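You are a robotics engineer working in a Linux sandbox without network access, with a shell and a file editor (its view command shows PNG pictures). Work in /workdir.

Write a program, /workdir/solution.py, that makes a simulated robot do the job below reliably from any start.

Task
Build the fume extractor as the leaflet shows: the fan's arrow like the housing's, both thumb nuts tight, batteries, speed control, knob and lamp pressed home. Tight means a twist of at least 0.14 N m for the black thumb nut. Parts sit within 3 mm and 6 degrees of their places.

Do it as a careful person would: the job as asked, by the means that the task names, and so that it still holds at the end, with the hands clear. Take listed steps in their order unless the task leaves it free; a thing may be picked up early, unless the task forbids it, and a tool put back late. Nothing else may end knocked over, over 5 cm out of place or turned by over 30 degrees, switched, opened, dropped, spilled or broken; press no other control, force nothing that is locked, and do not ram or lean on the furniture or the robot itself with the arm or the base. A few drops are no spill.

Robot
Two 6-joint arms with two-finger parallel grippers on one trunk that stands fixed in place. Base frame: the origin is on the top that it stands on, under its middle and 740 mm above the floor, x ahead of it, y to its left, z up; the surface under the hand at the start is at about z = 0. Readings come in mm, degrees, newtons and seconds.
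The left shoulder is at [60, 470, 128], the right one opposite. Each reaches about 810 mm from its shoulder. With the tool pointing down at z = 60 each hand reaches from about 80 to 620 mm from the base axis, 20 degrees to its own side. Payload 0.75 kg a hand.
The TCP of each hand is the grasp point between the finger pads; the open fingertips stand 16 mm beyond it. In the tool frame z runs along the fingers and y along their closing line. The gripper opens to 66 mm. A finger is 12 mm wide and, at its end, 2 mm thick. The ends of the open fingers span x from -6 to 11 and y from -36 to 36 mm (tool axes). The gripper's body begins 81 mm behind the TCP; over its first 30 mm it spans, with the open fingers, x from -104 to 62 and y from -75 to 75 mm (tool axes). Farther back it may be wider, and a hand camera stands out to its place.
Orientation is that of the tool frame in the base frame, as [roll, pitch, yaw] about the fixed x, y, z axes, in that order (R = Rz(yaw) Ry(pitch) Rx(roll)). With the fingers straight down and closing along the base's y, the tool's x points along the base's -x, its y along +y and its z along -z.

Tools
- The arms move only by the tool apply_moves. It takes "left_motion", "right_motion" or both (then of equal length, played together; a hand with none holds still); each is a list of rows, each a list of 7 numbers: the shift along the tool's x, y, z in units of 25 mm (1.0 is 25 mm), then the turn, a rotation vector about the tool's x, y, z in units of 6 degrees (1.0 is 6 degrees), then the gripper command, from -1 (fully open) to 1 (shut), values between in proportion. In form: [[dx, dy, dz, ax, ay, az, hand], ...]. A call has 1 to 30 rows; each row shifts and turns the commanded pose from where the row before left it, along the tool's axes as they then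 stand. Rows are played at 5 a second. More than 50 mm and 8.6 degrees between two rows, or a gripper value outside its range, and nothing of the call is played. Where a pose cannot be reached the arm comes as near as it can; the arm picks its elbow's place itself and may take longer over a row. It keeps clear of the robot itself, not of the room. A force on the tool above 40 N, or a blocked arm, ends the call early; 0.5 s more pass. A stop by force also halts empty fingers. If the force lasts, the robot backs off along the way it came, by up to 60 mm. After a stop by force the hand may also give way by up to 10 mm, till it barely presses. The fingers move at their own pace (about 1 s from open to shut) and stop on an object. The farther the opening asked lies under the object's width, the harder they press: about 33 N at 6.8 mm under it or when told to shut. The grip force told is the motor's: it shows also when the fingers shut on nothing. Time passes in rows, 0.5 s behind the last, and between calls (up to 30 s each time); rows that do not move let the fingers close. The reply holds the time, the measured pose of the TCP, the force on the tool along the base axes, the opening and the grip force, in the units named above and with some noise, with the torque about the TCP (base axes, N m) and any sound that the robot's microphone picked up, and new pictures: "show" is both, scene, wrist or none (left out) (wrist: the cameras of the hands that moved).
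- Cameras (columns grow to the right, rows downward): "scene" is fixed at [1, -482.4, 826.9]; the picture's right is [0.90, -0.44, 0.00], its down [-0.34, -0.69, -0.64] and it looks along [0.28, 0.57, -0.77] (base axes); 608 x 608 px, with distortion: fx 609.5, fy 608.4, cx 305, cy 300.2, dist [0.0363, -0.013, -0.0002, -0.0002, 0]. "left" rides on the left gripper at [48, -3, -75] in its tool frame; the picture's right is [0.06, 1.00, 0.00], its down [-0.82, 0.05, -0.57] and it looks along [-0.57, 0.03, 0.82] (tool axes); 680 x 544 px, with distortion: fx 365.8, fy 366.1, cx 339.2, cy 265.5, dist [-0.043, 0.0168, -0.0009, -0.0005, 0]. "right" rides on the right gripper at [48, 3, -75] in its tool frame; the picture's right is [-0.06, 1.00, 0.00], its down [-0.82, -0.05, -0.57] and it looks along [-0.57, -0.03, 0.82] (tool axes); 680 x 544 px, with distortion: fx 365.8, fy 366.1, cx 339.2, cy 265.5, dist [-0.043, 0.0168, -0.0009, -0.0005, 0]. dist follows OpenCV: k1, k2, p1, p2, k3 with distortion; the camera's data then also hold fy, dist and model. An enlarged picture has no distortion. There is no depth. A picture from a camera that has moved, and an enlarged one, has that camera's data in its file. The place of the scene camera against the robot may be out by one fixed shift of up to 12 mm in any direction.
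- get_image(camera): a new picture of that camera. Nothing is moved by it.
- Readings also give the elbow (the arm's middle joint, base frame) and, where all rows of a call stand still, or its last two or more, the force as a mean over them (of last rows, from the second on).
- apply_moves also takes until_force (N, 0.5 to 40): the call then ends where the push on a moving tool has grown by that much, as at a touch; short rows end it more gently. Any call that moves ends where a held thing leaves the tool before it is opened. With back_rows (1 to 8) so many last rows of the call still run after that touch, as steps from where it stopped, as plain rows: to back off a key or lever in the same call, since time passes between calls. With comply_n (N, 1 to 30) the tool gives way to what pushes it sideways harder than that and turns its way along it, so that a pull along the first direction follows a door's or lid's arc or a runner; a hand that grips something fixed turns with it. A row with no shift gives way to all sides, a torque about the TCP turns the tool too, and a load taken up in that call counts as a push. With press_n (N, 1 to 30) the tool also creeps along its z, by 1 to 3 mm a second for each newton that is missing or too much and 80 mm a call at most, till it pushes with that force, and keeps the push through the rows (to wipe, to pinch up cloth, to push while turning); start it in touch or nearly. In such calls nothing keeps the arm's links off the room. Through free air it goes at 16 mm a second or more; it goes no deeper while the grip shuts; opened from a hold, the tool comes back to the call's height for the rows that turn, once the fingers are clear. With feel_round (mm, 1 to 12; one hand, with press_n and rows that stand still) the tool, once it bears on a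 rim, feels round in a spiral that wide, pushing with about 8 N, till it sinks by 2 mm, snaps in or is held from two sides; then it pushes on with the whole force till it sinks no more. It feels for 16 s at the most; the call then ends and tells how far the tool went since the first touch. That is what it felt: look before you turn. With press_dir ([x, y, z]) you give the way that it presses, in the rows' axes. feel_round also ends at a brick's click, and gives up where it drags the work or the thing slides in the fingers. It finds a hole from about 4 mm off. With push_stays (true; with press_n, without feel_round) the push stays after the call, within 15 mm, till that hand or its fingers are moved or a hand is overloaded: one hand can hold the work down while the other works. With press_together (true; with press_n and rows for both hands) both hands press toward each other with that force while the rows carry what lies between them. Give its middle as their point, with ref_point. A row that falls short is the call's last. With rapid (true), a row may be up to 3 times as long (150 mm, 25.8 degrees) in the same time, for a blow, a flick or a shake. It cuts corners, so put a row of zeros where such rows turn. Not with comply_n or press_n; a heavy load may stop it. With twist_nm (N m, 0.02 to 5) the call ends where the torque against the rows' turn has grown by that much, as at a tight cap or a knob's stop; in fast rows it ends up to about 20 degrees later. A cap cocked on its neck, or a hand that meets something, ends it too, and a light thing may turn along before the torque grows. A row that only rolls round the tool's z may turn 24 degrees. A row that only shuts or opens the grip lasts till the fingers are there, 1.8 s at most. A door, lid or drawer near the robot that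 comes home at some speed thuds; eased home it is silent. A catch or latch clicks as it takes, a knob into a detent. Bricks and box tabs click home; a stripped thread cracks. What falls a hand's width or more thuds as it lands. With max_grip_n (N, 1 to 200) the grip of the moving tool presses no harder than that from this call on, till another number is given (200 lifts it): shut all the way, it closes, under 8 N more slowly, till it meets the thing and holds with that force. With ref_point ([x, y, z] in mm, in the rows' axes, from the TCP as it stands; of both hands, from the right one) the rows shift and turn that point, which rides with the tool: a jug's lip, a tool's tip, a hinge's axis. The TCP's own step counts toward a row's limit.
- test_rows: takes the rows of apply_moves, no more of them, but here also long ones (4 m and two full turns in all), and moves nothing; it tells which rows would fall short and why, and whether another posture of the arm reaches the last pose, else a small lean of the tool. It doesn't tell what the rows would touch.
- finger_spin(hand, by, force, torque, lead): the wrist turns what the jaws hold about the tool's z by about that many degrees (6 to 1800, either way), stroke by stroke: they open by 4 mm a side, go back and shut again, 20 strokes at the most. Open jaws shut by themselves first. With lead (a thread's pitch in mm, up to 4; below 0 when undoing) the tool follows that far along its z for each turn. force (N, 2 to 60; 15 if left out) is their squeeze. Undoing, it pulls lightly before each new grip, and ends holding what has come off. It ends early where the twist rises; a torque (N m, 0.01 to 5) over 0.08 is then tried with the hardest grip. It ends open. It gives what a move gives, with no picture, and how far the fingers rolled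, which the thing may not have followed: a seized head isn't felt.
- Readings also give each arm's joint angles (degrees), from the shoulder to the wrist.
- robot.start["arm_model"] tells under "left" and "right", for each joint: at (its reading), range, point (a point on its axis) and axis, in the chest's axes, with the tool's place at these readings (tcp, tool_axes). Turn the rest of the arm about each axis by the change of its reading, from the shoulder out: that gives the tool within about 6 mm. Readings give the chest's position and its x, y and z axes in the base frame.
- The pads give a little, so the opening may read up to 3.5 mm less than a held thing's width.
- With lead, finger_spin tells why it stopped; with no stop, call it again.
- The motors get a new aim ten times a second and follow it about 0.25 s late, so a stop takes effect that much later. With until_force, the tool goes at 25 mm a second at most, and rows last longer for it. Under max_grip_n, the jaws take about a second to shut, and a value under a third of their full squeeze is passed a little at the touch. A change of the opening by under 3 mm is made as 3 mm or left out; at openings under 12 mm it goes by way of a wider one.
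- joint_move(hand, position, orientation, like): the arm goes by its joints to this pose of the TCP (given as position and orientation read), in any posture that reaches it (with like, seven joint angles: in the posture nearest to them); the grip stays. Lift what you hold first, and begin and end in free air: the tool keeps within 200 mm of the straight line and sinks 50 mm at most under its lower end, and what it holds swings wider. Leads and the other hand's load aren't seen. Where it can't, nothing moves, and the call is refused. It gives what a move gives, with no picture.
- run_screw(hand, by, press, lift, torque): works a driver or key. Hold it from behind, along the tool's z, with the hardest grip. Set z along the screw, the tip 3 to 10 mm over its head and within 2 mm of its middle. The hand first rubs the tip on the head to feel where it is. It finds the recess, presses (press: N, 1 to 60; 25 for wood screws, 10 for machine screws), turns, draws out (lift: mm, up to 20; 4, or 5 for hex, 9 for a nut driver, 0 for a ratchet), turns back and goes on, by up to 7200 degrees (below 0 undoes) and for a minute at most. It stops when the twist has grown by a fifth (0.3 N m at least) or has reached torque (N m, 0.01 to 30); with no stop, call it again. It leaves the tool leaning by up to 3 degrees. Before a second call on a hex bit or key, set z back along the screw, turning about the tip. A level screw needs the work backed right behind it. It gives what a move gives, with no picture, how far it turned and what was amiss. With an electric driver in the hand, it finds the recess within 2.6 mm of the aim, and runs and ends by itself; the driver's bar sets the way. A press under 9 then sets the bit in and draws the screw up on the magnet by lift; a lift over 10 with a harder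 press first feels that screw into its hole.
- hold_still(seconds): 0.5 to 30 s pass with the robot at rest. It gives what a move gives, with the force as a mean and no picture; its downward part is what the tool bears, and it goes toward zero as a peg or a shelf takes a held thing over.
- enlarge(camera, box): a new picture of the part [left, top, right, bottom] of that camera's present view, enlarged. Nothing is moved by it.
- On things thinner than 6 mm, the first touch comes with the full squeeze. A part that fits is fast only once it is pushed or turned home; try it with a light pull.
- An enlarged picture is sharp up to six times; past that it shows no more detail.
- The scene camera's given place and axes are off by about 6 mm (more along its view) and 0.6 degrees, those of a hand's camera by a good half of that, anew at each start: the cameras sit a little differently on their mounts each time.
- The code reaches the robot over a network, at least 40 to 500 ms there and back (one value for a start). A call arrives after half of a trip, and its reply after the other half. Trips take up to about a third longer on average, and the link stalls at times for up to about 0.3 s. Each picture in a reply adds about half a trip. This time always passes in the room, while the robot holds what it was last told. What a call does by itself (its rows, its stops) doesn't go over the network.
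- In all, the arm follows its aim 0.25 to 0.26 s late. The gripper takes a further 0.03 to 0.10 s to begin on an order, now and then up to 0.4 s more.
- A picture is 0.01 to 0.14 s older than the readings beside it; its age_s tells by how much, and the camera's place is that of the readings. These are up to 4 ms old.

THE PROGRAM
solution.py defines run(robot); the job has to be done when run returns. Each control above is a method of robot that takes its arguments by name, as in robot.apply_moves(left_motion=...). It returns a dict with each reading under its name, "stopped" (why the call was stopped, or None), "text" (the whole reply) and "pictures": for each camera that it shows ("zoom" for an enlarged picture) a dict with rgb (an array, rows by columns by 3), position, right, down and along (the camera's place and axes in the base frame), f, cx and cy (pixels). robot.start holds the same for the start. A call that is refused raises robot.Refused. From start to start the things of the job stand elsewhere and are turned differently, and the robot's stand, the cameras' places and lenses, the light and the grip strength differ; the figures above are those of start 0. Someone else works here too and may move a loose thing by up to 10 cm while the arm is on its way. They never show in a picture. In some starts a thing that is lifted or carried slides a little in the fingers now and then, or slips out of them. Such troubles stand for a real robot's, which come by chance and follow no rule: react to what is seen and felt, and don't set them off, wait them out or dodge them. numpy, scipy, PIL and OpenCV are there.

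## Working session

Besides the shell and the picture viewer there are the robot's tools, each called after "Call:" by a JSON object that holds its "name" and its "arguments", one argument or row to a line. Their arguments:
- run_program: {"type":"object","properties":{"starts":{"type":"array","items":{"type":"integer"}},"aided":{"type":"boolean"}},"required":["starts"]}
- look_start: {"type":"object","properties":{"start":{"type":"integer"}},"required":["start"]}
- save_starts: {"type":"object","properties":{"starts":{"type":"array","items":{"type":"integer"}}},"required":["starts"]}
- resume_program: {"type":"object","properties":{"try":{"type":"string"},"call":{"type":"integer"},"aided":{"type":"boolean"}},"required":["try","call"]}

Start 0 reads:
clock: 0.0
left_position: [308.0, 369.7, 288.8]
left_orientation: [179.7, -0.9, -179.9]
left_force: [0.3, -0.9, -1.3]
left_torque: [-0.05, -0.07, -0.03]
left_gripper_width: 66.1
left_gripper_force: 0.1
left_joint angles: [22.0, -15.6, 0.0, 95.0, 0.0, 101.7, 22.1]
left_elbow: [38.0, 479.1, 433.0]
right_position: [287.4, -9.0, 241.5]
right_orientation: [-178.9, -0.6, -179.4]
right_force: [0.5, 0.9, 0.4]
right_torque: [-0.07, 0.05, -0.02]
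right_gripper_width: 66.1
right_gripper_force: 0.1
right_joint angles: [63.7, 46.1, 0.0, 14.4, 0.1, 120.8, 63.1]
right_elbow: [174.0, -239.1, 293.3]
chest position: [0.0, 0.0, 128.0]
chest axes: [[1.0, 0.0004, 0.0], [-0.0004, 1.0, 0.0], [0.0, 0.0, 1.0]]
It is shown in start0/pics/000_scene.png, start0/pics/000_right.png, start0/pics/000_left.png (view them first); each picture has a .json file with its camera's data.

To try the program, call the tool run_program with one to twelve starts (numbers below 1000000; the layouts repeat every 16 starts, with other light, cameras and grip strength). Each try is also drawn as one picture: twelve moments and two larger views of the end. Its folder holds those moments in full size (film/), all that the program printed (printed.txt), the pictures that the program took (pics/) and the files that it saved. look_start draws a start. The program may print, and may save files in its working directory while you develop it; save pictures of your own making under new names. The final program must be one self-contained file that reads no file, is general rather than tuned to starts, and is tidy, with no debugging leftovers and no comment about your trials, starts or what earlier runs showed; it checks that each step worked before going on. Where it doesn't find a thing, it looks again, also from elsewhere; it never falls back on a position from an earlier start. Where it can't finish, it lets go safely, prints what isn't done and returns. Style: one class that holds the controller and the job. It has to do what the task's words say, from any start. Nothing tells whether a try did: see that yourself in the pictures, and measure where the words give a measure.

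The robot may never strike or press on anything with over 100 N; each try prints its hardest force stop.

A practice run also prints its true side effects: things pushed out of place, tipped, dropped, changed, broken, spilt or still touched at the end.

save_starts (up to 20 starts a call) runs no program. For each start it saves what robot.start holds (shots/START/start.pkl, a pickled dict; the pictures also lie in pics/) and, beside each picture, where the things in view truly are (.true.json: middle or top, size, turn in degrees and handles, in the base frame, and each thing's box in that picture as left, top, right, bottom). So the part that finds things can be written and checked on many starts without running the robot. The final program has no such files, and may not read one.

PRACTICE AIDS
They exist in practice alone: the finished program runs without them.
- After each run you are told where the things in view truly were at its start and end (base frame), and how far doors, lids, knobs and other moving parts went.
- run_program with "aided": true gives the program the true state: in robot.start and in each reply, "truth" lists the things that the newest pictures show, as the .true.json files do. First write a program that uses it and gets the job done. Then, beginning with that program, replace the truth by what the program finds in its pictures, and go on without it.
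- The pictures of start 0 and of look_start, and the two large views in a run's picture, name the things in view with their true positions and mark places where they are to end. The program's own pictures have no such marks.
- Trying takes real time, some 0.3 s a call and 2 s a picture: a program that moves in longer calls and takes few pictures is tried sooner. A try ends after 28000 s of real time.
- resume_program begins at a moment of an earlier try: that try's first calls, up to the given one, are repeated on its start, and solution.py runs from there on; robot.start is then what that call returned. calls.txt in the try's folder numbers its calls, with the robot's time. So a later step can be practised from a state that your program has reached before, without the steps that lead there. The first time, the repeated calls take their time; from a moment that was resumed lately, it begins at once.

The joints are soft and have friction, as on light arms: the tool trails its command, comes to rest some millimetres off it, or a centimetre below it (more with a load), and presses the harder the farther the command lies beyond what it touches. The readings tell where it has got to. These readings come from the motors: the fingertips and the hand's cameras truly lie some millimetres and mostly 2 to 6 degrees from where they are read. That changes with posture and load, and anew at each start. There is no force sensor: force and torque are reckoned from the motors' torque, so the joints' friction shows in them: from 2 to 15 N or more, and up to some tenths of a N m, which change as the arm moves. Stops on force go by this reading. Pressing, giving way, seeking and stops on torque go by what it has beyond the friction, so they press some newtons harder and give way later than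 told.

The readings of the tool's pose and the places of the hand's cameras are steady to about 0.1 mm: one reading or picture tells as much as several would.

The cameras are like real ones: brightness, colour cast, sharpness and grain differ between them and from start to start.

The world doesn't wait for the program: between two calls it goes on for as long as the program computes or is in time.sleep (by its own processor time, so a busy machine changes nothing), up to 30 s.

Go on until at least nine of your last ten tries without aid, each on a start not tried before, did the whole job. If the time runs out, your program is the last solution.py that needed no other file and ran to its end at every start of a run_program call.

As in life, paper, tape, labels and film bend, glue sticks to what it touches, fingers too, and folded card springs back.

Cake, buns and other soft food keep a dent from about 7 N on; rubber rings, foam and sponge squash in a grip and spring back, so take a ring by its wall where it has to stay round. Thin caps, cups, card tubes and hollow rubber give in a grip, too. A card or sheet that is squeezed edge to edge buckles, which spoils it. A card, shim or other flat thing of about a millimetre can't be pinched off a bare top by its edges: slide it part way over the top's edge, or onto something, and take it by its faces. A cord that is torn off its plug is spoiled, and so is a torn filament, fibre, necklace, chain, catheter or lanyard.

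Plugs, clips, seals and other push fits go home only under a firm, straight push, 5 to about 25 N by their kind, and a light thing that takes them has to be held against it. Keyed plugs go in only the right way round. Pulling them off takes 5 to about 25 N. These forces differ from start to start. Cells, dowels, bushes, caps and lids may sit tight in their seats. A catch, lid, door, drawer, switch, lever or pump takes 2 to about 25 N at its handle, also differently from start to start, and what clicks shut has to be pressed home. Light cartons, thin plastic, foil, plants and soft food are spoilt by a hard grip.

```bash
cd /workdir; ls -laR . | head -50; cat start0/pics/*.json; nproc; free -g; python3 -c "import cv2, scipy, numpy; print(cv2.__version__, scipy.__version__, numpy.__version__)"
```

```text
.:
total 16
drwxr-xr-x  4 agent agent 4096 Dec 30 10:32 .
drwxr-xr-x 22 root  root  4096 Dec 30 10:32 ..
drwxr-xr-x  2 agent agent 4096 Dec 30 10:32 pics
drwxr-xr-x  3 agent agent 4096 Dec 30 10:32 start0

./pics:
total 8
drwxr-xr-x 2 agent agent 4096 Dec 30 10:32 .
drwxr-xr-x 4 agent agent 4096 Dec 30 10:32 ..

./start0:
total 12
drwxr-xr-x 3 agent agent 4096 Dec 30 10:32 .
drwxr-xr-x 4 agent agent 4096 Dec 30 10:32 ..
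drwxr-xr-x 2 agent agent 4096 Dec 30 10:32 pics

./start0/pics:
total 1420
drwxr-xr-x 2 agent agent   4096 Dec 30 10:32 .
drwxr-xr-x 3 agent agent   4096 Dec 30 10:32 ..
-rw-r--r-- 1 agent agent    274 Jan  1  1970 000_left.json
-rw-r--r-- 1 agent agent 397381 Jan  1  1970 000_left.png
-rw-r--r-- 1 agent agent    275 Jan  1  1970 000_right.json
-rw-r--r-- 1 agent agent 446283 Jan  1  1970 000_right.png
-rw-r--r-- 1 agent agent    272 Jan  1  1970 000_scene.json
-rw-r--r-- 1 agent agent 583557 Jan  1  1970 000_scene.png
{"position": [261.5, 365.4, 364.1], "right": [-0.0613, 0.9981, 0.0075], "down": [0.8259, 0.0465, 0.5619], "along": [0.5605, 0.0407, -0.8272], "f": 365.8, "cx": 339.2, "cy": 265.5, "fy": 366.1, "dist": [-0.043, 0.0168, -0.0009, -0.0005, 0], "model": "radial", "age_s": 0.039}{"position": [240.1, -5.2, 316.2], "right": [0.0489, 0.9986, -0.0196], "down": [0.8235, -0.0291, 0.5666], "along": [0.5652, -0.0438, -0.8238], "f": 365.8, "cx": 339.2, "cy": 265.5, "fy": 366.1, "dist": [-0.043, 0.0168, -0.0009, -0.0005, 0], "model": "radial", "age_s": 0.033}{"position": [1.0, -482.4, 826.9], "right": [0.8999, -0.4362, 0.0], "down": [-0.336, -0.6931, -0.6378], "along": [0.2782, 0.5739, -0.7702], "f": 609.5, "cx": 305.0, "cy": 300.2, "fy": 608.4, "dist": [0.0363, -0.013, -0.0002, -0.0002, 0], "model": "radial", "age_s": 0.039}2
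               total        used        free      shared  buff/cache   available
Mem:               3           0           3           0           0           3
Swap:              0           0           0
4.12.0 1.16.1 2.3.5
```

View /workdir/start0/pics/000_scene.png

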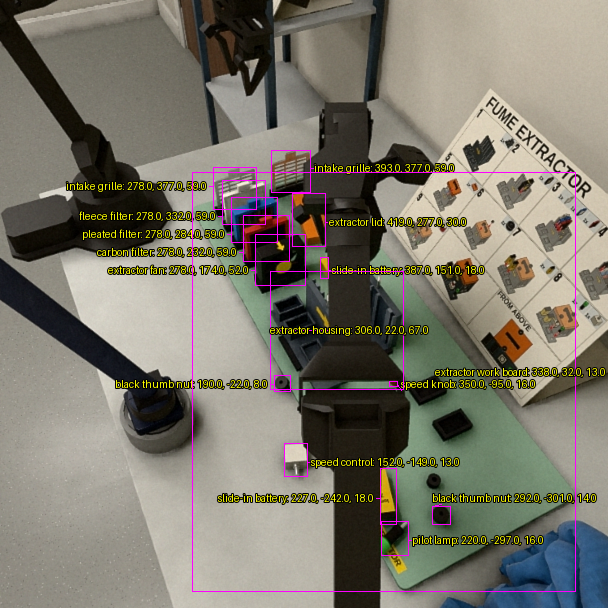

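View /workdir/start0/pics/000_right.png

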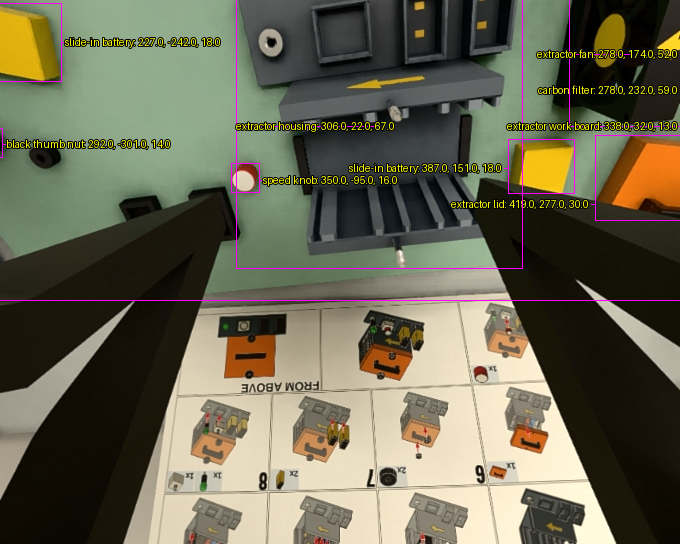

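View /workdir/start0/pics/000_left.png

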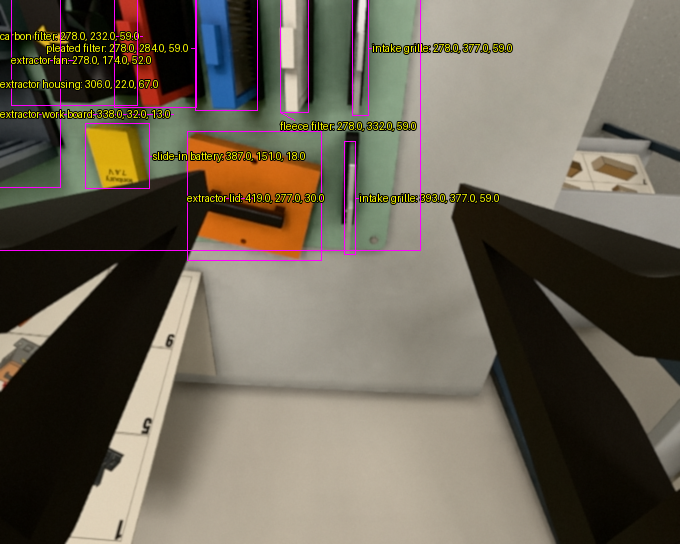

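Call:
{"name": "save_starts", "arguments": {
  "starts": [0,1,2,3,4,5,6,7,8,9,10,11,12,13,14,15]
}}

```text
shots/0: start.pkl, pics/000_scene.true.json, pics/000_right.true.json, pics/000_left.true.json
shots/1: start.pkl, pics/000_scene.true.json, pics/000_right.true.json, pics/000_left.true.json
shots/2: start.pkl, pics/000_scene.true.json, pics/000_right.true.json, pics/000_left.true.json
shots/3: start.pkl, pics/000_scene.true.json, pics/000_right.true.json, pics/000_left.true.json
shots/4: start.pkl, pics/000_scene.true.json, pics/000_right.true.json, pics/000_left.true.json
shots/5: start.pkl, pics/000_scene.true.json, pics/000_right.true.json, pics/000_left.true.json
shots/6: start.pkl, pics/000_scene.true.json, pics/000_right.true.json, pics/000_left.true.json
shots/7: start.pkl, pics/000_scene.true.json, pics/000_right.true.json, pics/000_left.true.json
shots/8: start.pkl, pics/000_scene.true.json, pics/000_right.true.json, pics/000_left.true.json
shots/9: start.pkl, pics/000_scene.true.json, pics/000_right.true.json, pics/000_left.true.json
shots/10: start.pkl, pics/000_scene.true.json, pics/000_right.true.json, pics/000_left.true.json
shots/11: start.pkl, pics/000_scene.true.json, pics/000_right.true.json, pics/000_left.true.json
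shots/12: start.pkl, pics/000_scene.true.json, pics/000_right.true.json, pics/000_left.true.json
shots/13: start.pkl, pics/000_scene.true.json, pics/000_right.true.json, pics/000_left.true.json
shots/14: start.pkl, pics/000_scene.true.json, pics/000_right.true.json, pics/000_left.true.json
shots/15: start.pkl, pics/000_scene.true.json, pics/000_right.true.json, pics/000_left.true.json
```

```bash
cd /workdir; ls -R . | head -60
```

```text
.:
pics
shots
start0

./pics:

./shots:
0
1
10
11
12
13
14
15
2
3
4
5
6
7
8
9

./shots/0:
pics
start.pkl

./shots/0/pics:
000_left.json
000_left.png
000_left.true.json
000_right.json
000_right.png
000_right.true.json
000_scene.json
000_scene.png
000_scene.true.json

./shots/1:
pics
start.pkl

./shots/1/pics:
000_left.json
000_left.png
000_left.true.json
000_right.json
000_right.png
000_right.true.json
000_scene.json
000_scene.png
000_scene.true.json

./shots/10:
pics
start.pkl

./shots/10/pics:
```

```bash
cd /workdir; cat shots/0/pics/000_scene.true.json; echo; python3 -c "
import pickle
d=pickle.load(open('shots/0/start.pkl','rb'))
for k,v in d.items():
    if k=='pictures':
        for c,p in v.items(): print(c,{a:(b if a!='rgb' else b.shape) for a,b in p.items()})
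    else: print(k,':',v)
"
```

```text
{"time_s": 0.0, "things": [{"name": "intake grille", "centre": [278.0, 377.0, 59.0], "size": [4.0, 80.0, 94.0], "yaw": -90.0, "tilt": 0, "foot_top_z": [12.0, 106.0], "box": [213, 167, 256, 209]}, {"name": "fleece filter", "centre": [278.0, 332.0, 59.0], "size": [8.0, 80.0, 94.0], "yaw": -90.0, "tilt": 0, "foot_top_z": [12.0, 106.0], "box": [222, 180, 265, 224]}, {"name": "pleated filter", "centre": [278.0, 284.0, 59.0], "size": [16.0, 80.0, 94.0], "yaw": -90.0, "tilt": 0, "foot_top_z": [12.0, 106.0], "box": [231, 197, 277, 242]}, {"name": "carbon filter", "centre": [278.0, 232.0, 59.0], "size": [12.0, 80.0, 94.0], "yaw": -90.0, "tilt": 0, "foot_top_z": [12.0, 106.0], "box": [243, 215, 289, 261]}, {"name": "extractor fan", "centre": [278.0, 174.0, 52.0], "size": [25.0, 80.0, 80.0], "yaw": -90.0, "tilt": 0, "foot_top_z": [12.0, 92.0], "box": [255, 234, 305, 285]}, {"name": "intake grille", "centre": [393.0, 377.0, 59.0], "size": [4.0, 80.0, 94.0], "yaw": -90.0, "tilt": 0, "foot_top_z": [12.0, 106.0], "box": [271, 150, 310, 192]}, {"name": "extractor lid", "centre": [419.0, 277.0, 30.0], "size": [124.0, 102.0, 44.0], "yaw": 78.0, "tilt": 0, "foot_top_z": [8.0, 52.0], "box": [292, 193, 325, 246]}, {"name": "black thumb nut", "centre": [292.0, -301.0, 14.0], "size": [22.0, 21.0, 12.0], "yaw": 22.0, "tilt": 0, "foot_top_z": [8.0, 20.0], "box": [432, 506, 450, 524]}, {"name": "slide-in battery", "centre": [387.0, 151.0, 18.0], "size": [20.0, 38.0, 70.0], "yaw": 177.0, "tilt": 90, "foot_top_z": [8.0, 28.0], "box": [320, 257, 328, 278]}, {"name": "black thumb nut", "centre": [190.0, -22.0, 8.0], "size": [22.0, 21.0, 12.0], "yaw": 100.0, "tilt": 22, "foot_top_z": [-2.0, 18.0], "box": [274, 375, 290, 391]}, {"name": "slide-in battery", "centre":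 [227.0, -242.0, 18.0], "size": [20.0, 38.0, 70.0], "yaw": 76.0, "tilt": 90, "foot_top_z": [8.0, 28.0], "box": [380, 468, 396, 524]}, {"name": "speed control", "centre": [152.0, -149.0, 13.0], "size": [30.0, 26.0, 41.0], "yaw": -21.0, "tilt": 90, "foot_top_z": [0.0, 26.0], "box": [284, 443, 307, 476]}, {"name": "speed knob", "centre": [350.0, -95.0, 16.0], "size": [20.0, 20.0, 16.0], "yaw": 16.0, "tilt": 0, "foot_top_z": [8.0, 24.0], "box": [389, 381, 397, 386]}, {"name": "pilot lamp", "centre": [220.0, -297.0, 16.0], "size": [18.0, 18.0, 54.0], "yaw": -55.0, "tilt": 87, "foot_top_z": [4.0, 28.0], "box": [381, 521, 408, 555]}, {"name": "extractor housing", "centre": [306.0, 22.0, 67.0], "size": [176.0, 156.0, 118.0], "yaw": -90.0, "tilt": 0, "foot_top_z": [8.0, 127.0], "box": [270, 271, 403, 389]}, {"name": "extractor work board", "centre": [338.0, 32.0, 13.0], "size": [780.0, 280.0, 26.0], "yaw": -90.0, "tilt": 0, "foot_top_z": [0.0, 26.0], "box": [192, 172, 575, 591]}]}
stopped : None
text : clock: 0.0
left_position: [308.0, 369.7, 288.8]
left_orientation: [179.7, -0.9, -179.9]
left_force: [0.3, -0.9, -1.3]
left_torque: [-0.05, -0.07, -0.03]
left_gripper_width: 66.1
left_gripper_force: 0.1
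left_joint angles: [22.0, -15.6, 0.0, 95.0, 0.0, 101.7, 22.1]
left_elbow: [38.0, 479.1, 433.0]
right_position: [287.4, -9.0, 241.5]
right_orientation: [-178.9, -0.6, -179.4]
right_force: [0.5, 0.9, 0.4]
right_torque: [-0.07, 0.05, -0.02]
right_gripper_width: 66.1
right_gripper_force: 0.1
right_joint angles: [63.7, 46.1, 0.0, 14.4, 0.1, 120.8, 63.1]
right_elbow: [174.0, -239.1, 293.3]
chest position: [0.0, 0.0, 128.0]
chest axes: [[1.0, 0.0004, 0.0], [-0.0004, 1.0, 0.0], [0.0, 0.0, 1.0]]
clock : 0.0
left_position : [308.0, 369.7, 288.8]
left_orientation : [179.7, -0.9, -179.9]
left_force : [0.3, -0.9, -1.3]
left_torque : [-0.05, -0.07, -0.03]
left_gripper_width : 66.1
left_gripper_force : 0.1
left_joint angles : [22.0, -15.6, 0.0, 95.0, 0.0, 101.7, 22.1]
left_elbow : [38.0, 479.1, 433.0]
right_position : [287.4, -9.0, 241.5]
right_orientation : [-178.9, -0.6, -179.4]
right_force : [0.5, 0.9, 0.4]
right_torque : [-0.07, 0.05, -0.02]
right_gripper_width : 66.1
right_gripper_force : 0.1
right_joint angles : [63.7, 46.1, 0.0, 14.4, 0.1, 120.8, 63.1]
right_elbow : [174.0, -239.1, 293.3]
chest position : [0.0, 0.0, 128.0]
chest axes : [[1.0, 0.0004, 0.0], [-0.0004, 1.0, 0.0], [0.0, 0.0, 1.0]]
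scene {'position': array([   1. , -482.4,  826.9]), 'right': array([ 0.8999, -0.4362,  0.    ]), 'down': array([-0.336 , -0.6931, -0.6378]), 'along': array([ 0.2782,  0.5739, -0.7702]), 'f': 609.5, 'cx': 305.0, 'cy': 300.2, 'fy': 608.4, 'dist': array([ 0.0363, -0.013 , -0.0002, -0.0002,  0.    ]), 'model': 'radial', 'age_s': 0.039, 'rgb': (608, 608, 3)}
right {'position': array([240.1,  -5.2, 316.2]), 'right': array([ 0.0489,  0.9986, -0.0196]), 'down': array([ 0.8235, -0.0291,  0.5666]), 'along': array([ 0.5652, -0.0438, -0.8238]), 'f': 365.8, 'cx': 339.2, 'cy': 265.5, 'fy': 366.1, 'dist': array([-0.043 ,  0.0168, -0.0009, -0.0005,  0.    ]), 'model': 'radial', 'age_s': 0.033, 'rgb': (544, 680, 3)}
left {'position': array([261.5, 365.4, 364.1]), 'right': array([-0.0613,  0.9981,  0.0075]), 'down': array([0.8259, 0.0465, 0.5619]), 'along': array([ 0.5605,  0.0407, -0.8272]), 'f': 365.8, 'cx': 339.2, 'cy': 265.5, 'fy': 366.1, 'dist': array([-0.043 ,  0.0168, -0.0009, -0.0005,  0.    ]), 'model': 'radial', 'age_s': 0.039, 'rgb': (544, 680, 3)}
arm_model : {'left': {'at': [22.04, -15.62, 0.0, 94.97, 0.05, 101.69, 22.06], 'range': [[-175.0, 175.0], [-104.0, 70.0], [0.0, 0.0], [2.0, 178.0], [-175.0, 175.0], [-105.0, 126.0], [-175.0, 175.0]], 'point': [[60.0, 470.0, -48.0], [60.0, 470.0, 0.0], [60.0, 470.0, 0.0], [38.3, 478.8, 305.0], [220.5, 405.0, 342.0], [311.6, 368.2, 360.4], [309.8, 368.8, 255.7]], 'axis': [[0.0, 0.0, -1.0], [0.3752, 0.927, 0.0], [0.0, 0.0, 0.0], [0.3752, 0.927, 0.0], [-0.911, 0.3687, -0.1849], [0.3753, 0.9269, -0.0008], [0.0171, -0.006, 0.9998]], 'slides': [False, False, False, False, False, False, False], 'tcp': [308.2, 369.4, 160.7], 'tool_axes': [[-0.9999, -0.0011, 0.0163], [-0.001, 1.0, 0.006], [-0.0163, 0.006, -0.9998]]}, 'right': {'at': [63.71, 46.06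, 0.0, 14.43, 0.12, 120.83, 63.13], 'range': [[-175.0, 175.0], [-104.0, 70.0], [0.0, 0.0], [2.0, 178.0], [-175.0, 175.0], [-105.0, 126.0], [-175.0, 175.0]], 'point': [[60.0, -470.0, -48.0], [60.0, -470.0, 0.0], [60.0, -470.0, 0.0], [174.0, -239.3, 165.3], [251.1, -83.2, 263.9], [289.6, -5.2, 313.1], [288.4, -7.3, 208.4]], 'axis': [[0.0, 0.0, 1.0], [-0.8966, 0.4429, 0.0], [0.0, 0.0, 0.0], [-0.8966, 0.4429, 0.0], [0.3854, 0.7802, 0.4927], [-0.897, 0.442, 0.0018], [-0.0118, -0.0197, -0.9997]], 'slides': [False, False, False, False, False, False, False], 'tcp': [287.3, -9.1, 113.4], 'tool_axes': [[-0.9999, -0.0103, 0.0112], [-0.0106, 0.9998, -0.0196], [-0.011, -0.0197, -0.9997]]}}
```

```bash
cd /workdir; python3 -c "
from PIL import Image
for n in range(2):
    M=Image.new('RGB',(608*4,608*2))
    for i in range(8):
        M.paste(Image.open(f'shots/{n*8+i}/pics/000_scene.png'),(608*(i%4),608*(i//4)))
    M.save(f'pics/scenes{n}.png')
"
```

```text
(no output)
```

View /workdir/pics/scenes0.png

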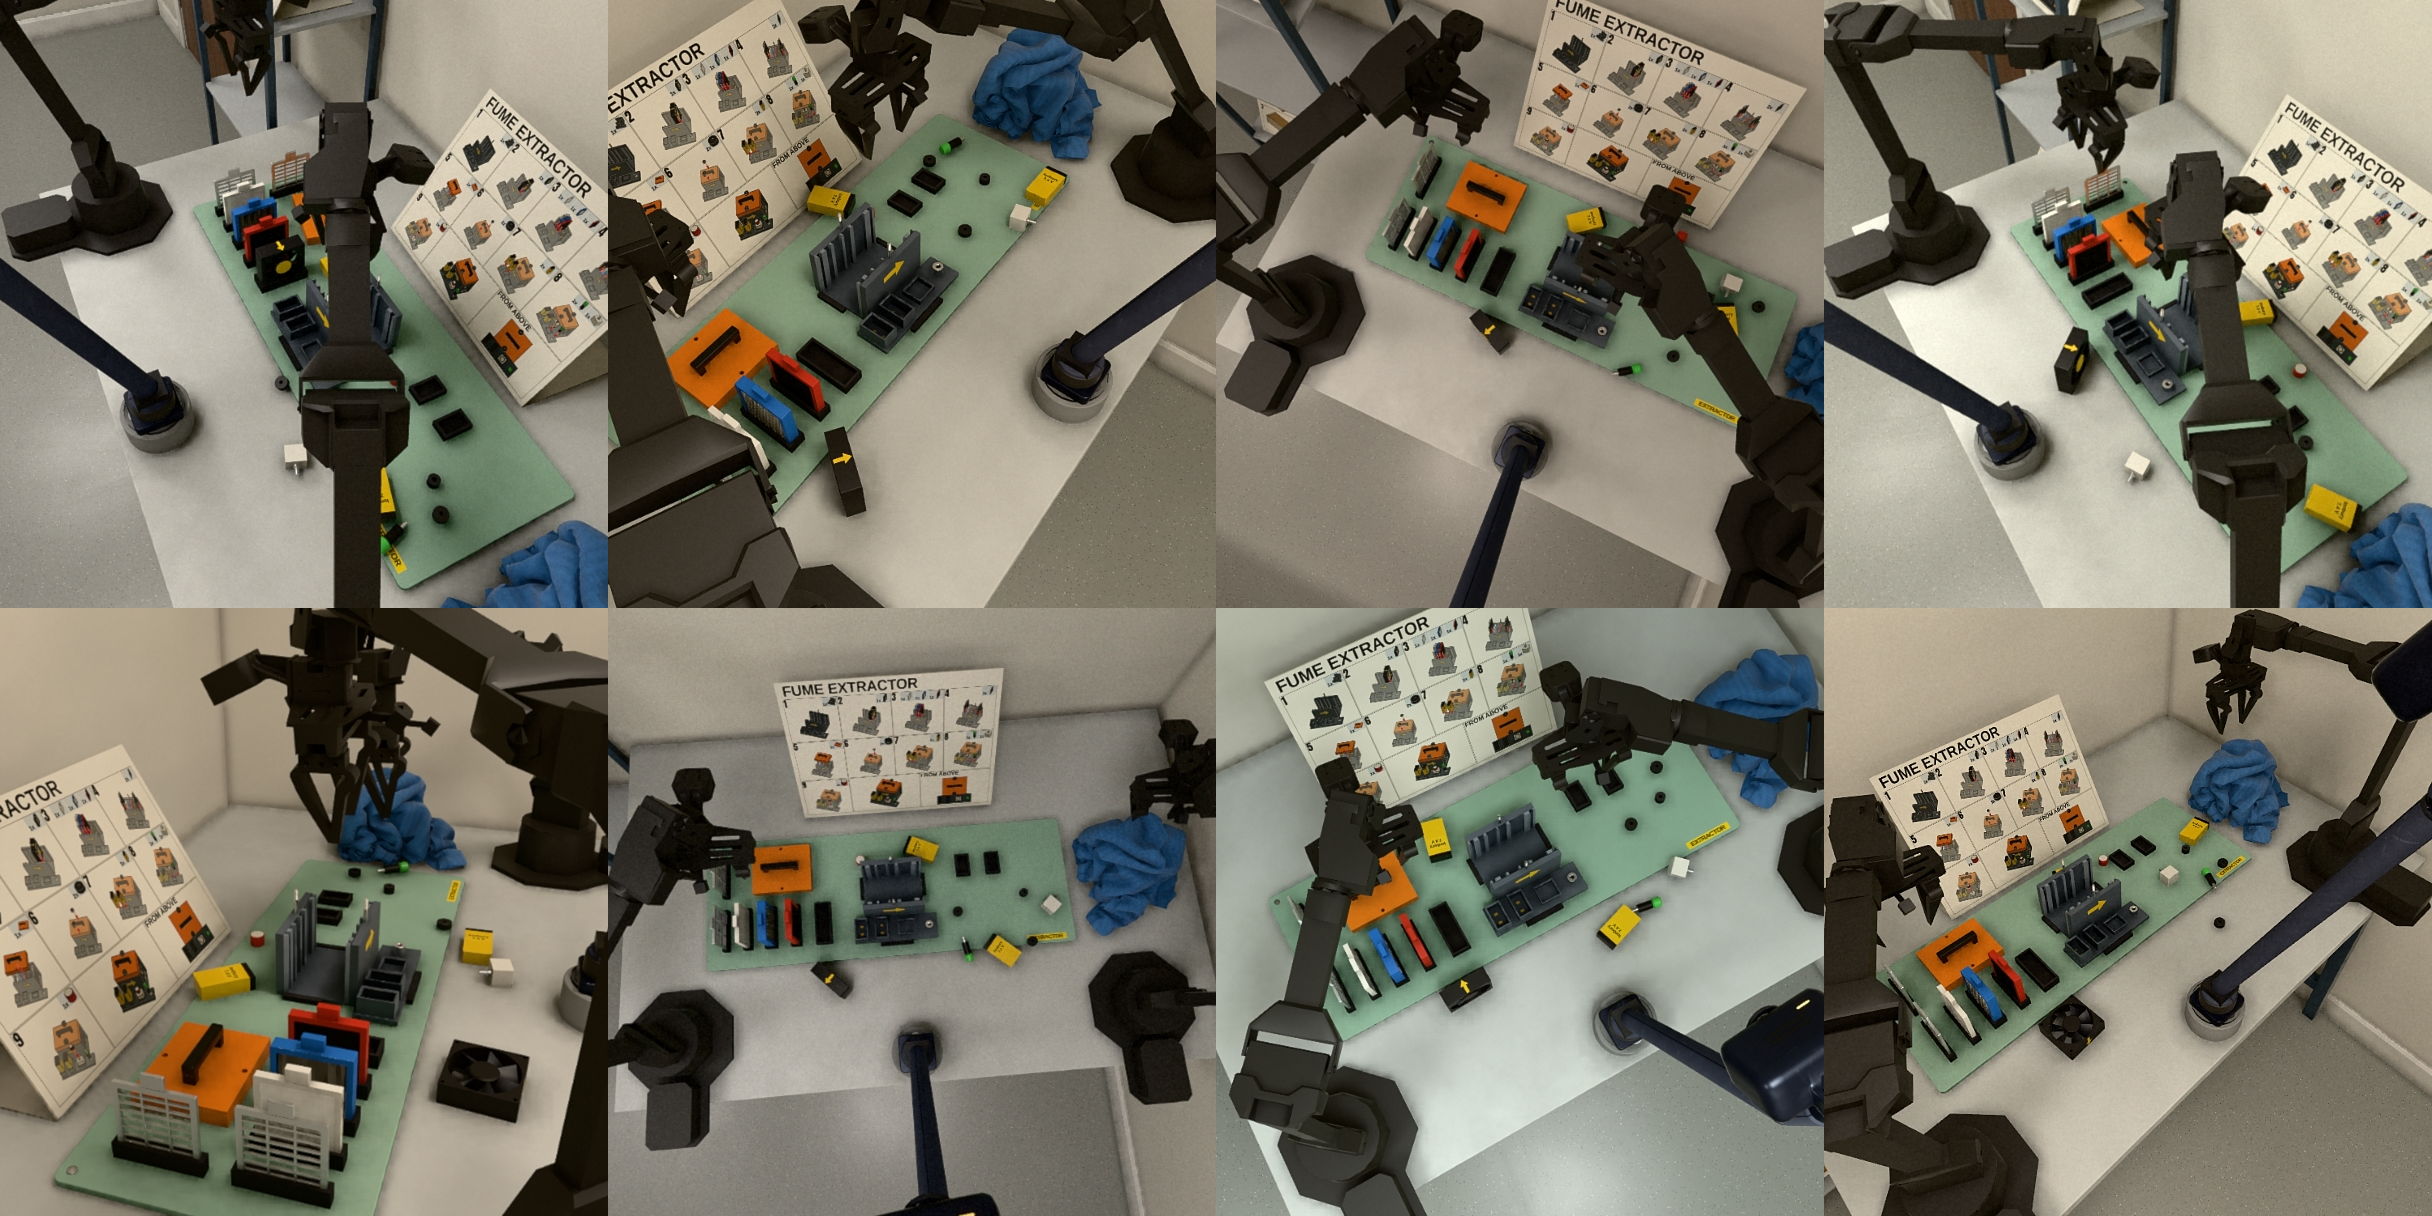

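View /workdir/pics/scenes1.png

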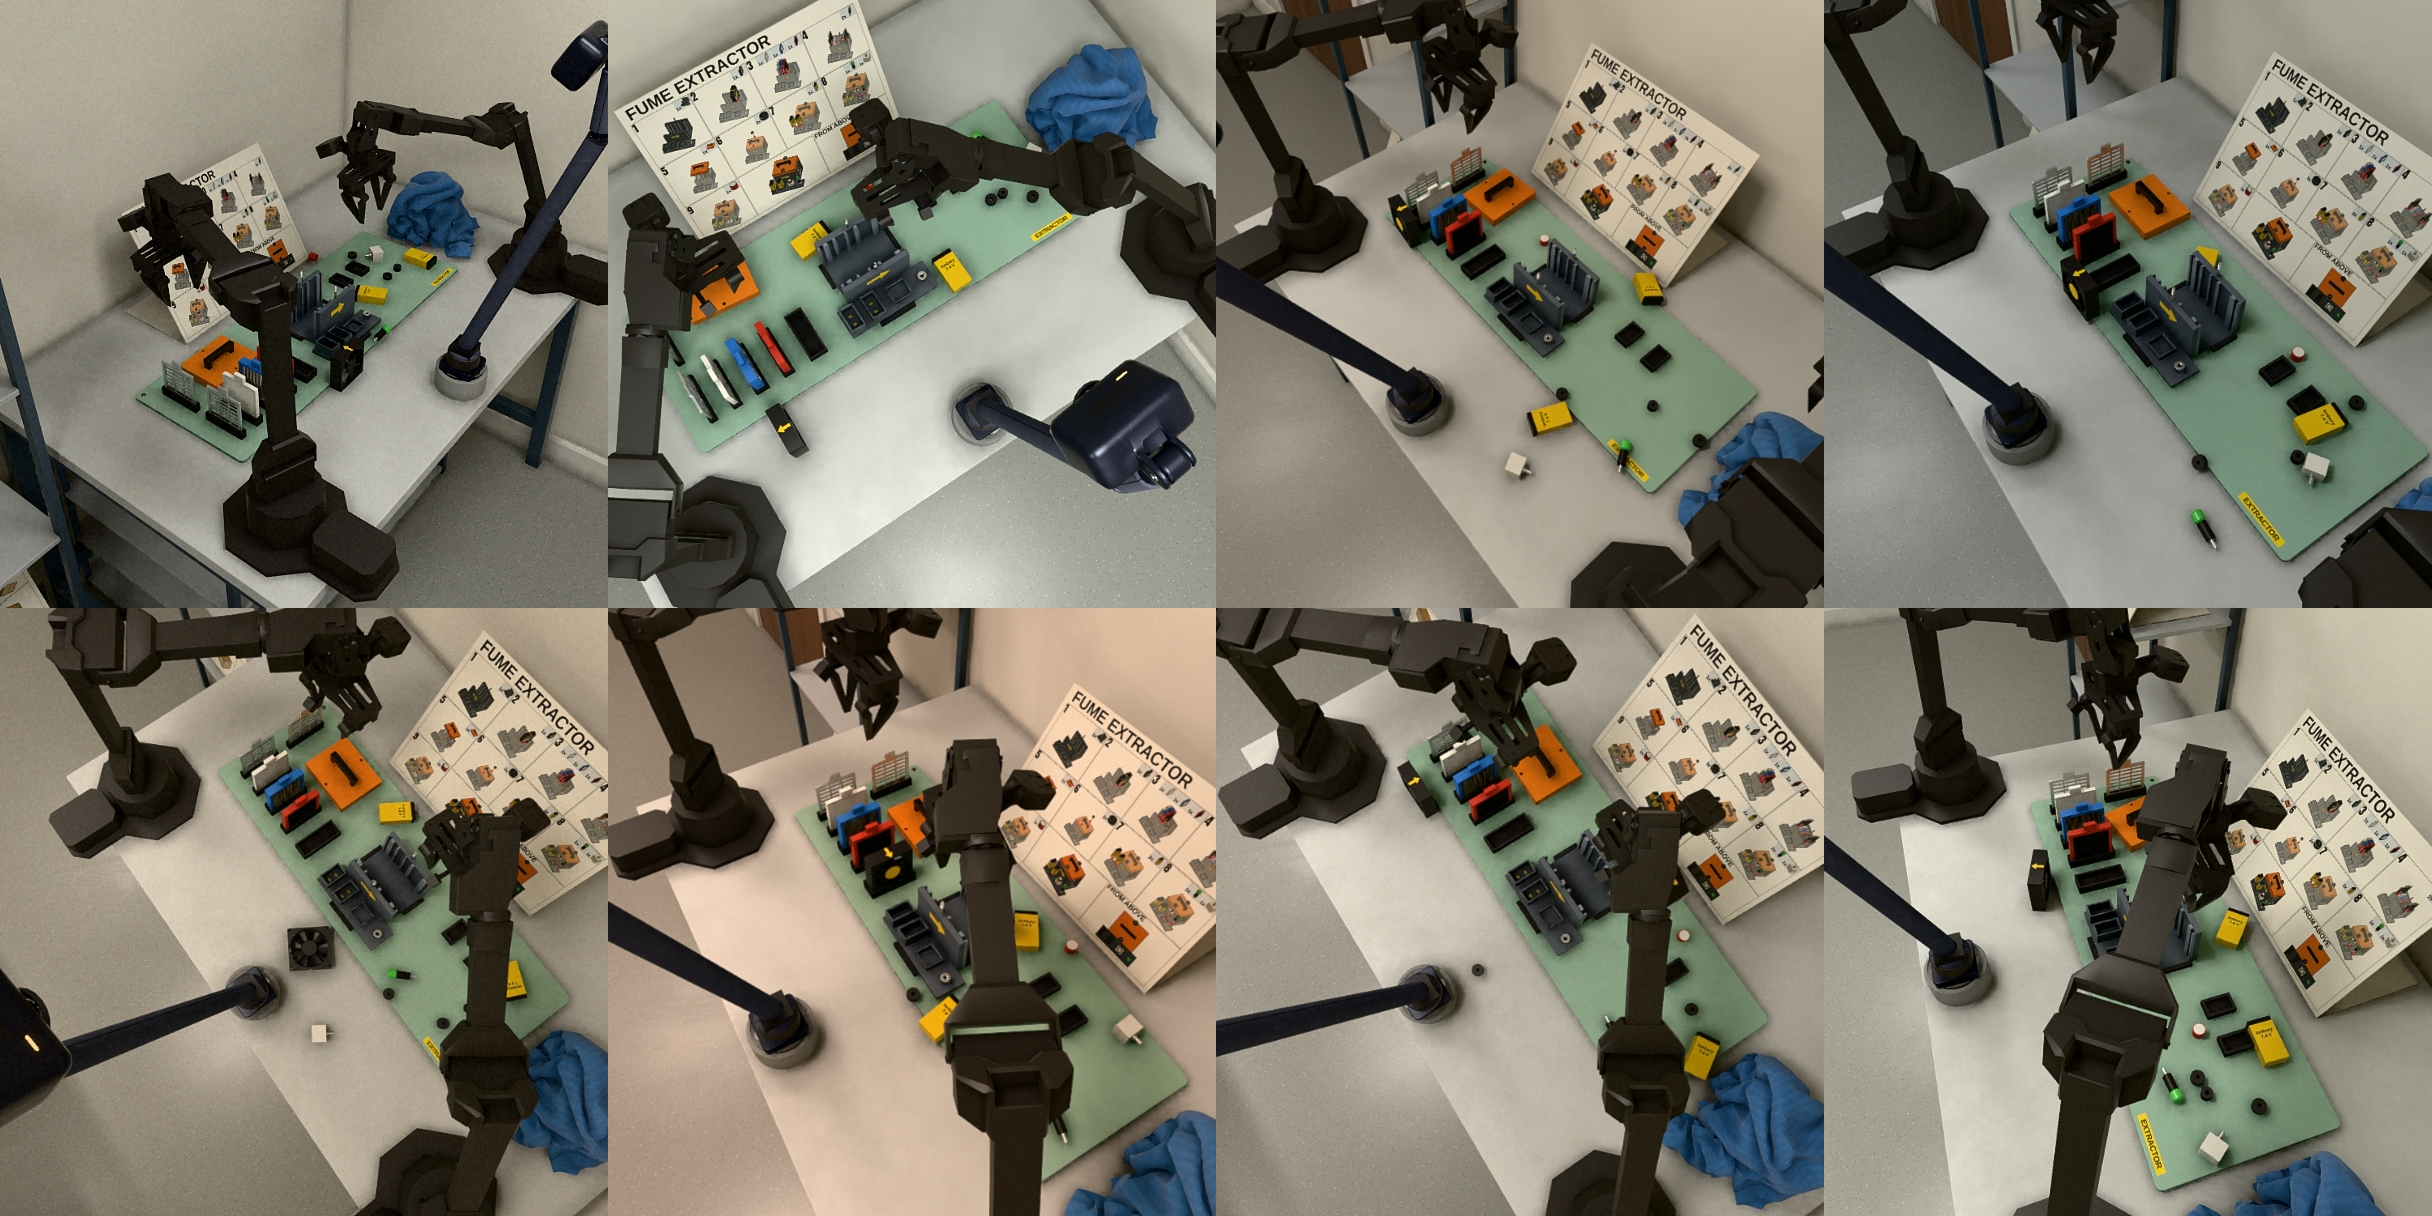

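```bash
cd /workdir; python3 -c "
import json,pickle
for s in range(16):
    T={}
    L=[]
    for c in ['scene','left','right']:
        for t in json.load(open(f'shots/{s}/pics/000_{c}.true.json'))['things']:
            k=(t['name'],tuple(t['centre']))
            if k not in T: T[k]=t
    d=pickle.load(open(f'shots/{s}/start.pkl','rb'))
    print('---',s,d['left_position'],d['right_position'],d['pictures']['scene']['position'])
    for k in sorted(T):
        t=T[k]; print('  ',t['name'][-14:],[int(v) for v in t['centre']],[int(v) for v in t['size']] if s<2 else '',int(t['yaw']),t['tilt'],[int(v) for v in t['foot_top_z']],end=';')
    print()
"
```

```text
--- 0 [308.0, 369.7, 288.8] [287.4, -9.0, 241.5] [   1.  -482.4  826.9]
   lack thumb nut [190, -22, 8] [22, 21, 12] 100 22 [-2, 18];   lack thumb nut [292, -301, 14] [22, 21, 12] 22 0 [8, 20];   carbon filter [278, 232, 59] [12, 80, 94] -90 0 [12, 106];   extractor fan [278, 174, 52] [25, 80, 80] -90 0 [12, 92];   ractor housing [306, 22, 67] [176, 156, 118] -90 0 [8, 127];   extractor lid [419, 277, 30] [124, 102, 44] 78 0 [8, 52];   tor work board [338, 32, 13] [780, 280, 26] -90 0 [0, 26];   fleece filter [278, 332, 59] [8, 80, 94] -90 0 [12, 106];   intake grille [278, 377, 59] [4, 80, 94] -90 0 [12, 106];   intake grille [393, 377, 59] [4, 80, 94] -90 0 [12, 106];   pilot lamp [220, -297, 16] [18, 18, 54] -55 87 [4, 28];   pleated filter [278, 284, 59] [16, 80, 94] -90 0 [12, 106];   ide-in battery [227, -242, 18] [20, 38, 70] 76 90 [8, 28];   ide-in battery [387, 151, 18] [20, 38, 70] 177 90 [8, 28];   speed control [152, -149, 13] [30, 26, 41] -21 90 [0, 26];   speed knob [350, -95, 16] [20, 20, 16] 16 0 [8, 24];
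--- 1 [348.3, 341.8, 244.7] [348.5, -49.7, 244.7] [-103.7  482.2  839. ]
   lack thumb nut [270, -142, 14] [22, 21, 12] -26 0 [8, 20];   lack thumb nut [410, -237, 14] [22, 21, 12] 123 0 [8, 20];   carbon filter [278, 232, 59] [12, 80, 94] -90 0 [12, 106];   extractor fan [153, 283, 40] [25, 80, 80] -124 0 [0, 80];   ractor housing [306, 22, 67] [176, 156, 118] -90 0 [8, 127];   extractor lid [403, 257, 30] [124, 102, 44] -90 0 [8, 52];   tor work board [338, 32, 13] [780, 280, 26] -90 0 [0, 26];   fleece filter [278, 332, 59] [8, 80, 94] -90 0 [12, 106];   intake grille [278, 377, 59] [4, 80, 94] -90 0 [12, 106];   intake grille [393, 377, 59] [4, 80, 94] -90 0 [12, 106];   pilot lamp [402, -295, 16] [18, 18, 54] -173 87 [4, 28];   pleated filter [278, 284, 59] [16, 80, 94] -90 0 [12, 106];   ide-in battery [218, -302, 18] [20, 38, 70] 95 90 [8, 28];   ide-in battery [476, -58, 20] [20, 38, 70] 153 92 [8, 32];   speed control [207, -215, 21] [30, 26, 41] -76 90 [8, 34];   speed knob [415, -79, 16] [20, 20, 16] -25 0 [8, 24];
--- 2 [404.2, 317.5, 243.4] [286.4, -28.7, 241.1] [  70.9   25.8 1036.6]
   lack thumb nut [269, -186, 14]  -105 0 [8, 20];   lack thumb nut [421, -295, 14]  -18 0 [8, 20];   carbon filter [278, 232, 59]  -90 0 [12, 106];   extractor fan [165, 135, 40]  156 0 [0, 80];   ractor housing [306, 22, 67]  -90 0 [8, 127];   extractor lid [403, 257, 30]  -90 0 [8, 52];   tor work board [338, 32, 13]  -90 0 [0, 26];   fleece filter [278, 332, 59]  -90 0 [12, 106];   intake grille [278, 377, 59]  -90 0 [12, 106];   intake grille [393, 377, 59]  -90 0 [12, 106];   pilot lamp [208, -118, 16]  -163 87 [4, 28];   pleated filter [278, 284, 59]  -90 0 [12, 106];   ide-in battery [367, -247, 18]  -154 90 [8, 28];   ide-in battery [439, 62, 18]  129 90 [8, 28];   speed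 control [431, -231, 21]  -88 90 [8, 34];   speed knob [490, -116, 10]  99 88 [-3, 23];
--- 3 [315.7, 274.9, 244.7] [285.5, -30.9, 242.3] [ -50.8 -422.8  900.2]
   lack thumb nut [246, -164, 14]  91 0 [8, 20];   lack thumb nut [379, -238, 14]  142 0 [8, 20];   carbon filter [278, 232, 59]  -90 0 [12, 106];   extractor fan [147, 65, 40]  -52 0 [0, 80];   ractor housing [306, 22, 67]  -90 0 [8, 127];   extractor lid [403, 257, 30]  -90 0 [8, 52];   tor work board [338, 32, 13]  -90 0 [0, 26];   fleece filter [278, 332, 59]  -90 0 [12, 106];   intake grille [278, 377, 59]  -90 0 [12, 106];   intake grille [393, 377, 59]  -90 0 [12, 106];   pilot lamp [225, -218, 16]  -165 87 [4, 28];   pleated filter [278, 284, 59]  -90 0 [12, 106];   ide-in battery [342, -333, 18]  165 90 [8, 28];   ide-in battery [470, -9, 18]  -11 90 [8, 28];   speed control [138, -134, 13]  -61 90 [0, 26];   speed knob [457, -139, 16]  -133 0 [8, 24];
--- 4 [286.9, 207.8, 292.8] [285.9, -26.9, 241.5] [121.1 825.1 511.7]
   lack thumb nut [209, -157, 14]  21 0 [8, 20];   lack thumb nut [378, -305, 14]  83 0 [8, 20];   carbon filter [278, 232, 59]  -90 0 [12, 106];   extractor fan [125, 178, 13]  -5 90 [0, 25];   ractor housing [306, 22, 67]  -90 0 [8, 127];   extractor lid [403, 257, 30]  -90 0 [8, 52];   tor work board [338, 32, 13]  -90 0 [0, 26];   fleece filter [278, 332, 59]  -90 0 [12, 106];   intake grille [278, 377, 59]  -90 0 [12, 106];   intake grille [393, 377, 59]  -90 0 [12, 106];   pilot lamp [320, -337, 16]  30 87 [6, 27];   pleated filter [278, 284, 59]  -90 0 [12, 106];   ide-in battery [157, -113, 10]  93 90 [0, 20];   ide-in battery [451, 87, 18]  5 90 [8, 28];   speed control [129, -42, 13]  102 90 [0, 26];   speed knob [452, -33, 16]  31 0 [8, 24];
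--- 5 [308.7, 283.6, 309.5] [394.8, -470.0, 202.3] [  44.2    9.9 1100. ]
   lack thumb nut [203, -262, 14]  129 0 [8, 20];   lack thumb nut [280, -112, 14]  32 0 [8, 20];Traceback (most recent call last):
  File "<string>", line 13, in <module>
    t=T[k]; print('  ',t['name'][-14:],[int(v) for v in t['centre']],[int(v) for v in t['size']] if s<2 else '',int(t['yaw']),t['tilt'],[int(v) for v in t['foot_top_z']],end=';')
                                                                                                                    ~^^^^^^^
KeyError: 'yaw'
```

```bash
cd /workdir; mkdir -p tools; cat > tools/truth.py <<'EOF'
import json,pickle,sys
def things(s):
    T={}
    for c in ['scene','left','right']:
        for t in json.load(open(f'/workdir/shots/{s}/pics/000_{c}.true.json'))['things']:
            k=(t['name'],tuple(t.get('centre',t.get('top',[]))))
            if k not in T: T[k]=t
    return [T[k] for k in sorted(T)]
if __name__=='__main__':
    for s in range(int(sys.argv[1]),int(sys.argv[2])):
        d=pickle.load(open(f'/workdir/shots/{s}/start.pkl','rb'))
        print('---',s,d['pictures']['scene']['position'])
        for t in things(s):
            if any(w in t['name'] for w in ['fleece','pleated','carbon','grille','board']): continue
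            print(' ',t['name'].split()[-1],[int(v) for v in t['centre']],t.get('yaw'),t.get('tilt'),end=';')
        print()
EOF
python3 tools/truth.py 5 16
```

```text
--- 5 [  44.2    9.9 1100. ]
  nut [203, -262, 14] 129.0 0;  nut [280, -112, 14] 32.0 0;  t-shirt [351, -477, 44] None None;  fan [153, 159, 40] 134.0 0;  housing [306, 22, 67] -90.0 0;  lid [403, 257, 30] -90.0 0;  lamp [199, -122, 16] -147.0 105;  battery [189, -196, 17] -180.0 83;  battery [425, -45, 18] -118.0 90;  control [281, -316, 21] 43.0 90;  knob [411, 88, 16] 29.0 0;
--- 6 [ -61.   215.7 1351. ]
  nut [292, -188, 14] 115.0 0;  nut [362, -282, 14] 46.0 0;  fan [169, 198, 40] 2.0 0;  housing [306, 22, 67] -90.0 0;  lid [403, 257, 30] -90.0 0;  lamp [155, -136, 8] 150.0 87;  battery [145, -76, 10] -100.0 90;  battery [428, 121, 18] -12.0 90;  control [180, -222, 17] -44.0 101;  knob [460, -174, 16] -98.0 0;
--- 7 [-242.7  425.9  876.6]
  nut [126, -161, 6] 33.0 0;  nut [226, -285, 14] -66.0 0;  t-shirt [351, -477, 44] None None;  fan [147, 198, 13] 97.0 90;  housing [306, 22, 67] -90.0 0;  lid [403, 257, 30] -90.0 0;  lamp [213, -230, 16] -132.0 87;  battery [335, -313, 18] 105.0 90;  battery [419, -21, 18] -110.0 90;  control [282, -169, 21] 89.0 90;  knob [407, -101, 16] 118.0 0;
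--- 8 [-497.3 1136.2 1092. ]
  nut [308, -212, 14] 79.0 0;  nut [425, -237, 14] 20.0 0;  fan [184, 125, 40] 1.0 0;  housing [306, 22, 67] -90.0 0;  lid [403, 257, 30] -90.0 0;  lamp [200, -20, 16] 160.0 87;  battery [285, -319, 18] 2.0 90;  battery [295, -123, 18] -158.0 90;  control [382, -262, 21] 144.0 90;  knob [500, -180, 10] 87.0 88;
--- 9 [ -92.4  188.6 1363.1]
  nut [275, -299, 14] -61.0 0;  nut [311, -233, 14] -114.0 0;  fan [149, 282, 40] 89.0 0;  housing [306, 22, 67] -90.0 0;  lid [442, 259, 30] 84.0 0;  lamp [410, -290, 16] -85.0 87;  battery [237, -98, 18] 179.0 90;  battery [417, 76, 18] 97.0 90;  control [349, -338, 21] 116.0 90;  knob [459, -65, 16] 166.0 0;
--- 10 [-131.  -416.5  950. ]
  nut [205, -142, 14] 25.0 0;  nut [323, -350, 14] 6.0 0;  t-shirt [351, -477, 44] None None;  fan [205, 338, 48] 173.0 0;  housing [306, 22, 67] -90.0 0;  lid [416, 294, 30] -177.0 0;  lamp [206, -288, 16] -80.0 86;  battery [159, -161, 10] 6.0 90;  battery [484, -84, 17] 0.0 84;  control [66, -194, 13] 27.0 90;  knob [410, 138, 16] 130.0 0;
--- 11 [-116.4 -464.4  928.1]
  nut [191, -186, 10] -125.0 47;  nut [444, -242, 14] -104.0 0;  t-shirt [351, -477, 44] None None;  fan [200, 155, 48] 179.0 0;  housing [306, 22, 67] -90.0 0;  lid [422, 274, 30] -91.0 0;  lamp [139, -266, 8] -10.0 87;  battery [373, -238, 18] 169.0 90;  battery [417, 100, 18] 42.0 90;  control [311, -289, 21] -58.0 90;  knob [429, -129, 16] -36.0 0;
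--- 12 [  57.9 -105.  1018.9]
  nut [205, -150, 14] 148.0 0;  nut [253, -251, 14] -132.0 0;  fan [135, 7, 13] -122.0 90;  housing [306, 22, 67] -90.0 0;  lid [403, 257, 30] -90.0 0;  lamp [247, -137, 16] -115.0 87;  battery [402, -264, 18] 67.0 90;  battery [439, 125, 18] 175.0 90;  control [63, -136, 13] 56.0 90;  knob [444, -186, 16] 102.0 0;
--- 13 [ -15.4 -416.9  882.8]
  nut [200, -42, 14] 127.0 0;  nut [233, -241, 14] -69.0 0;  fan [278, 174, 52] -90.0 0;  housing [306, 22, 67] -90.0 0;  lid [403, 257, 30] -90.0 0;  lamp [274, -310, 16] -174.0 87;  battery [220, -101, 18] -173.0 90;  battery [422, -35, 18] -129.0 90;  control [447, -261, 21] 5.0 90;  knob [468, -98, 16] 0.0 0;
--- 14 [  91.4 -141.  1053.1]
  nut [96, -9, 6] -46.0 0;  nut [372, -268, 14] 111.0 0;  fan [178, 326, 40] 1.0 0;  housing [306, 22, 67] -90.0 0;  lid [403, 257, 30] -90.0 0;  leaflet [608, 32, 133] -90.0 0;  lamp [237, -223, 16] 152.0 87;  battery [339, -338, 18] -118.0 90;  battery [451, -60, 18] 7.0 90;  knob [436, -156, 16] 72.0 0;
--- 15 [  97.8 -554.7  883.9]
  nut [306, -282, 14] -4.0 0;  nut [374, -348, 14] -114.0 0;  fan [169, 135, 40] 159.0 0;  housing [306, -28, 67] -90.0 0;  lid [403, 239, 30] 15.0 0;  lamp [265, -279, 16] 165.0 87;  battery [428, -262, 18] -92.0 90;  battery [465, -54, 18] -57.0 90;  control [293, -378, 21] 126.0 90;  knob [336, -214, 16] -65.0 0;
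```

Call:
{"name": "look_start", "arguments": {
  "start": 5
}}

```text
clock: 0.0
left_position: [308.7, 283.6, 309.5]
left_orientation: [179.4, -0.7, 179.9]
left_force: [0.2, -0.1, 0.4]
left_torque: [0.0, 0.03, -0.01]
left_gripper_width: 65.9
left_gripper_force: 0.1
left_joint angles: [36.9, -6.7, 0.0, 81.9, -0.1, 105.8, 36.7]
left_elbow: [78.9, 454.9, 432.9]
right_position: [394.8, -470.0, 202.3]
right_orientation: [-179.9, -1.1, -179.7]
right_force: [-0.1, 0.3, 0.8]
right_torque: [0.02, -0.01, 0.01]
right_gripper_width: 65.9
right_gripper_force: 0.1
right_joint angles: [0.1, -3.7, 0.0, 99.3, -0.1, 85.5, -0.3]
right_elbow: [100.1, -469.9, 431.0]
chest position: [0.0, -0.0, 128.1]
chest axes: [[1.0, 0.0, 0.0], [0.0, 1.0, 0.0], [0.0, 0.0, 1.0]]
pictures: runs/002_start5/pics/000_scene.png, runs/002_start5/pics/000_right.png, runs/002_start5/pics/000_left.png
```

View /workdir/runs/002_start5/pics/000_scene.png

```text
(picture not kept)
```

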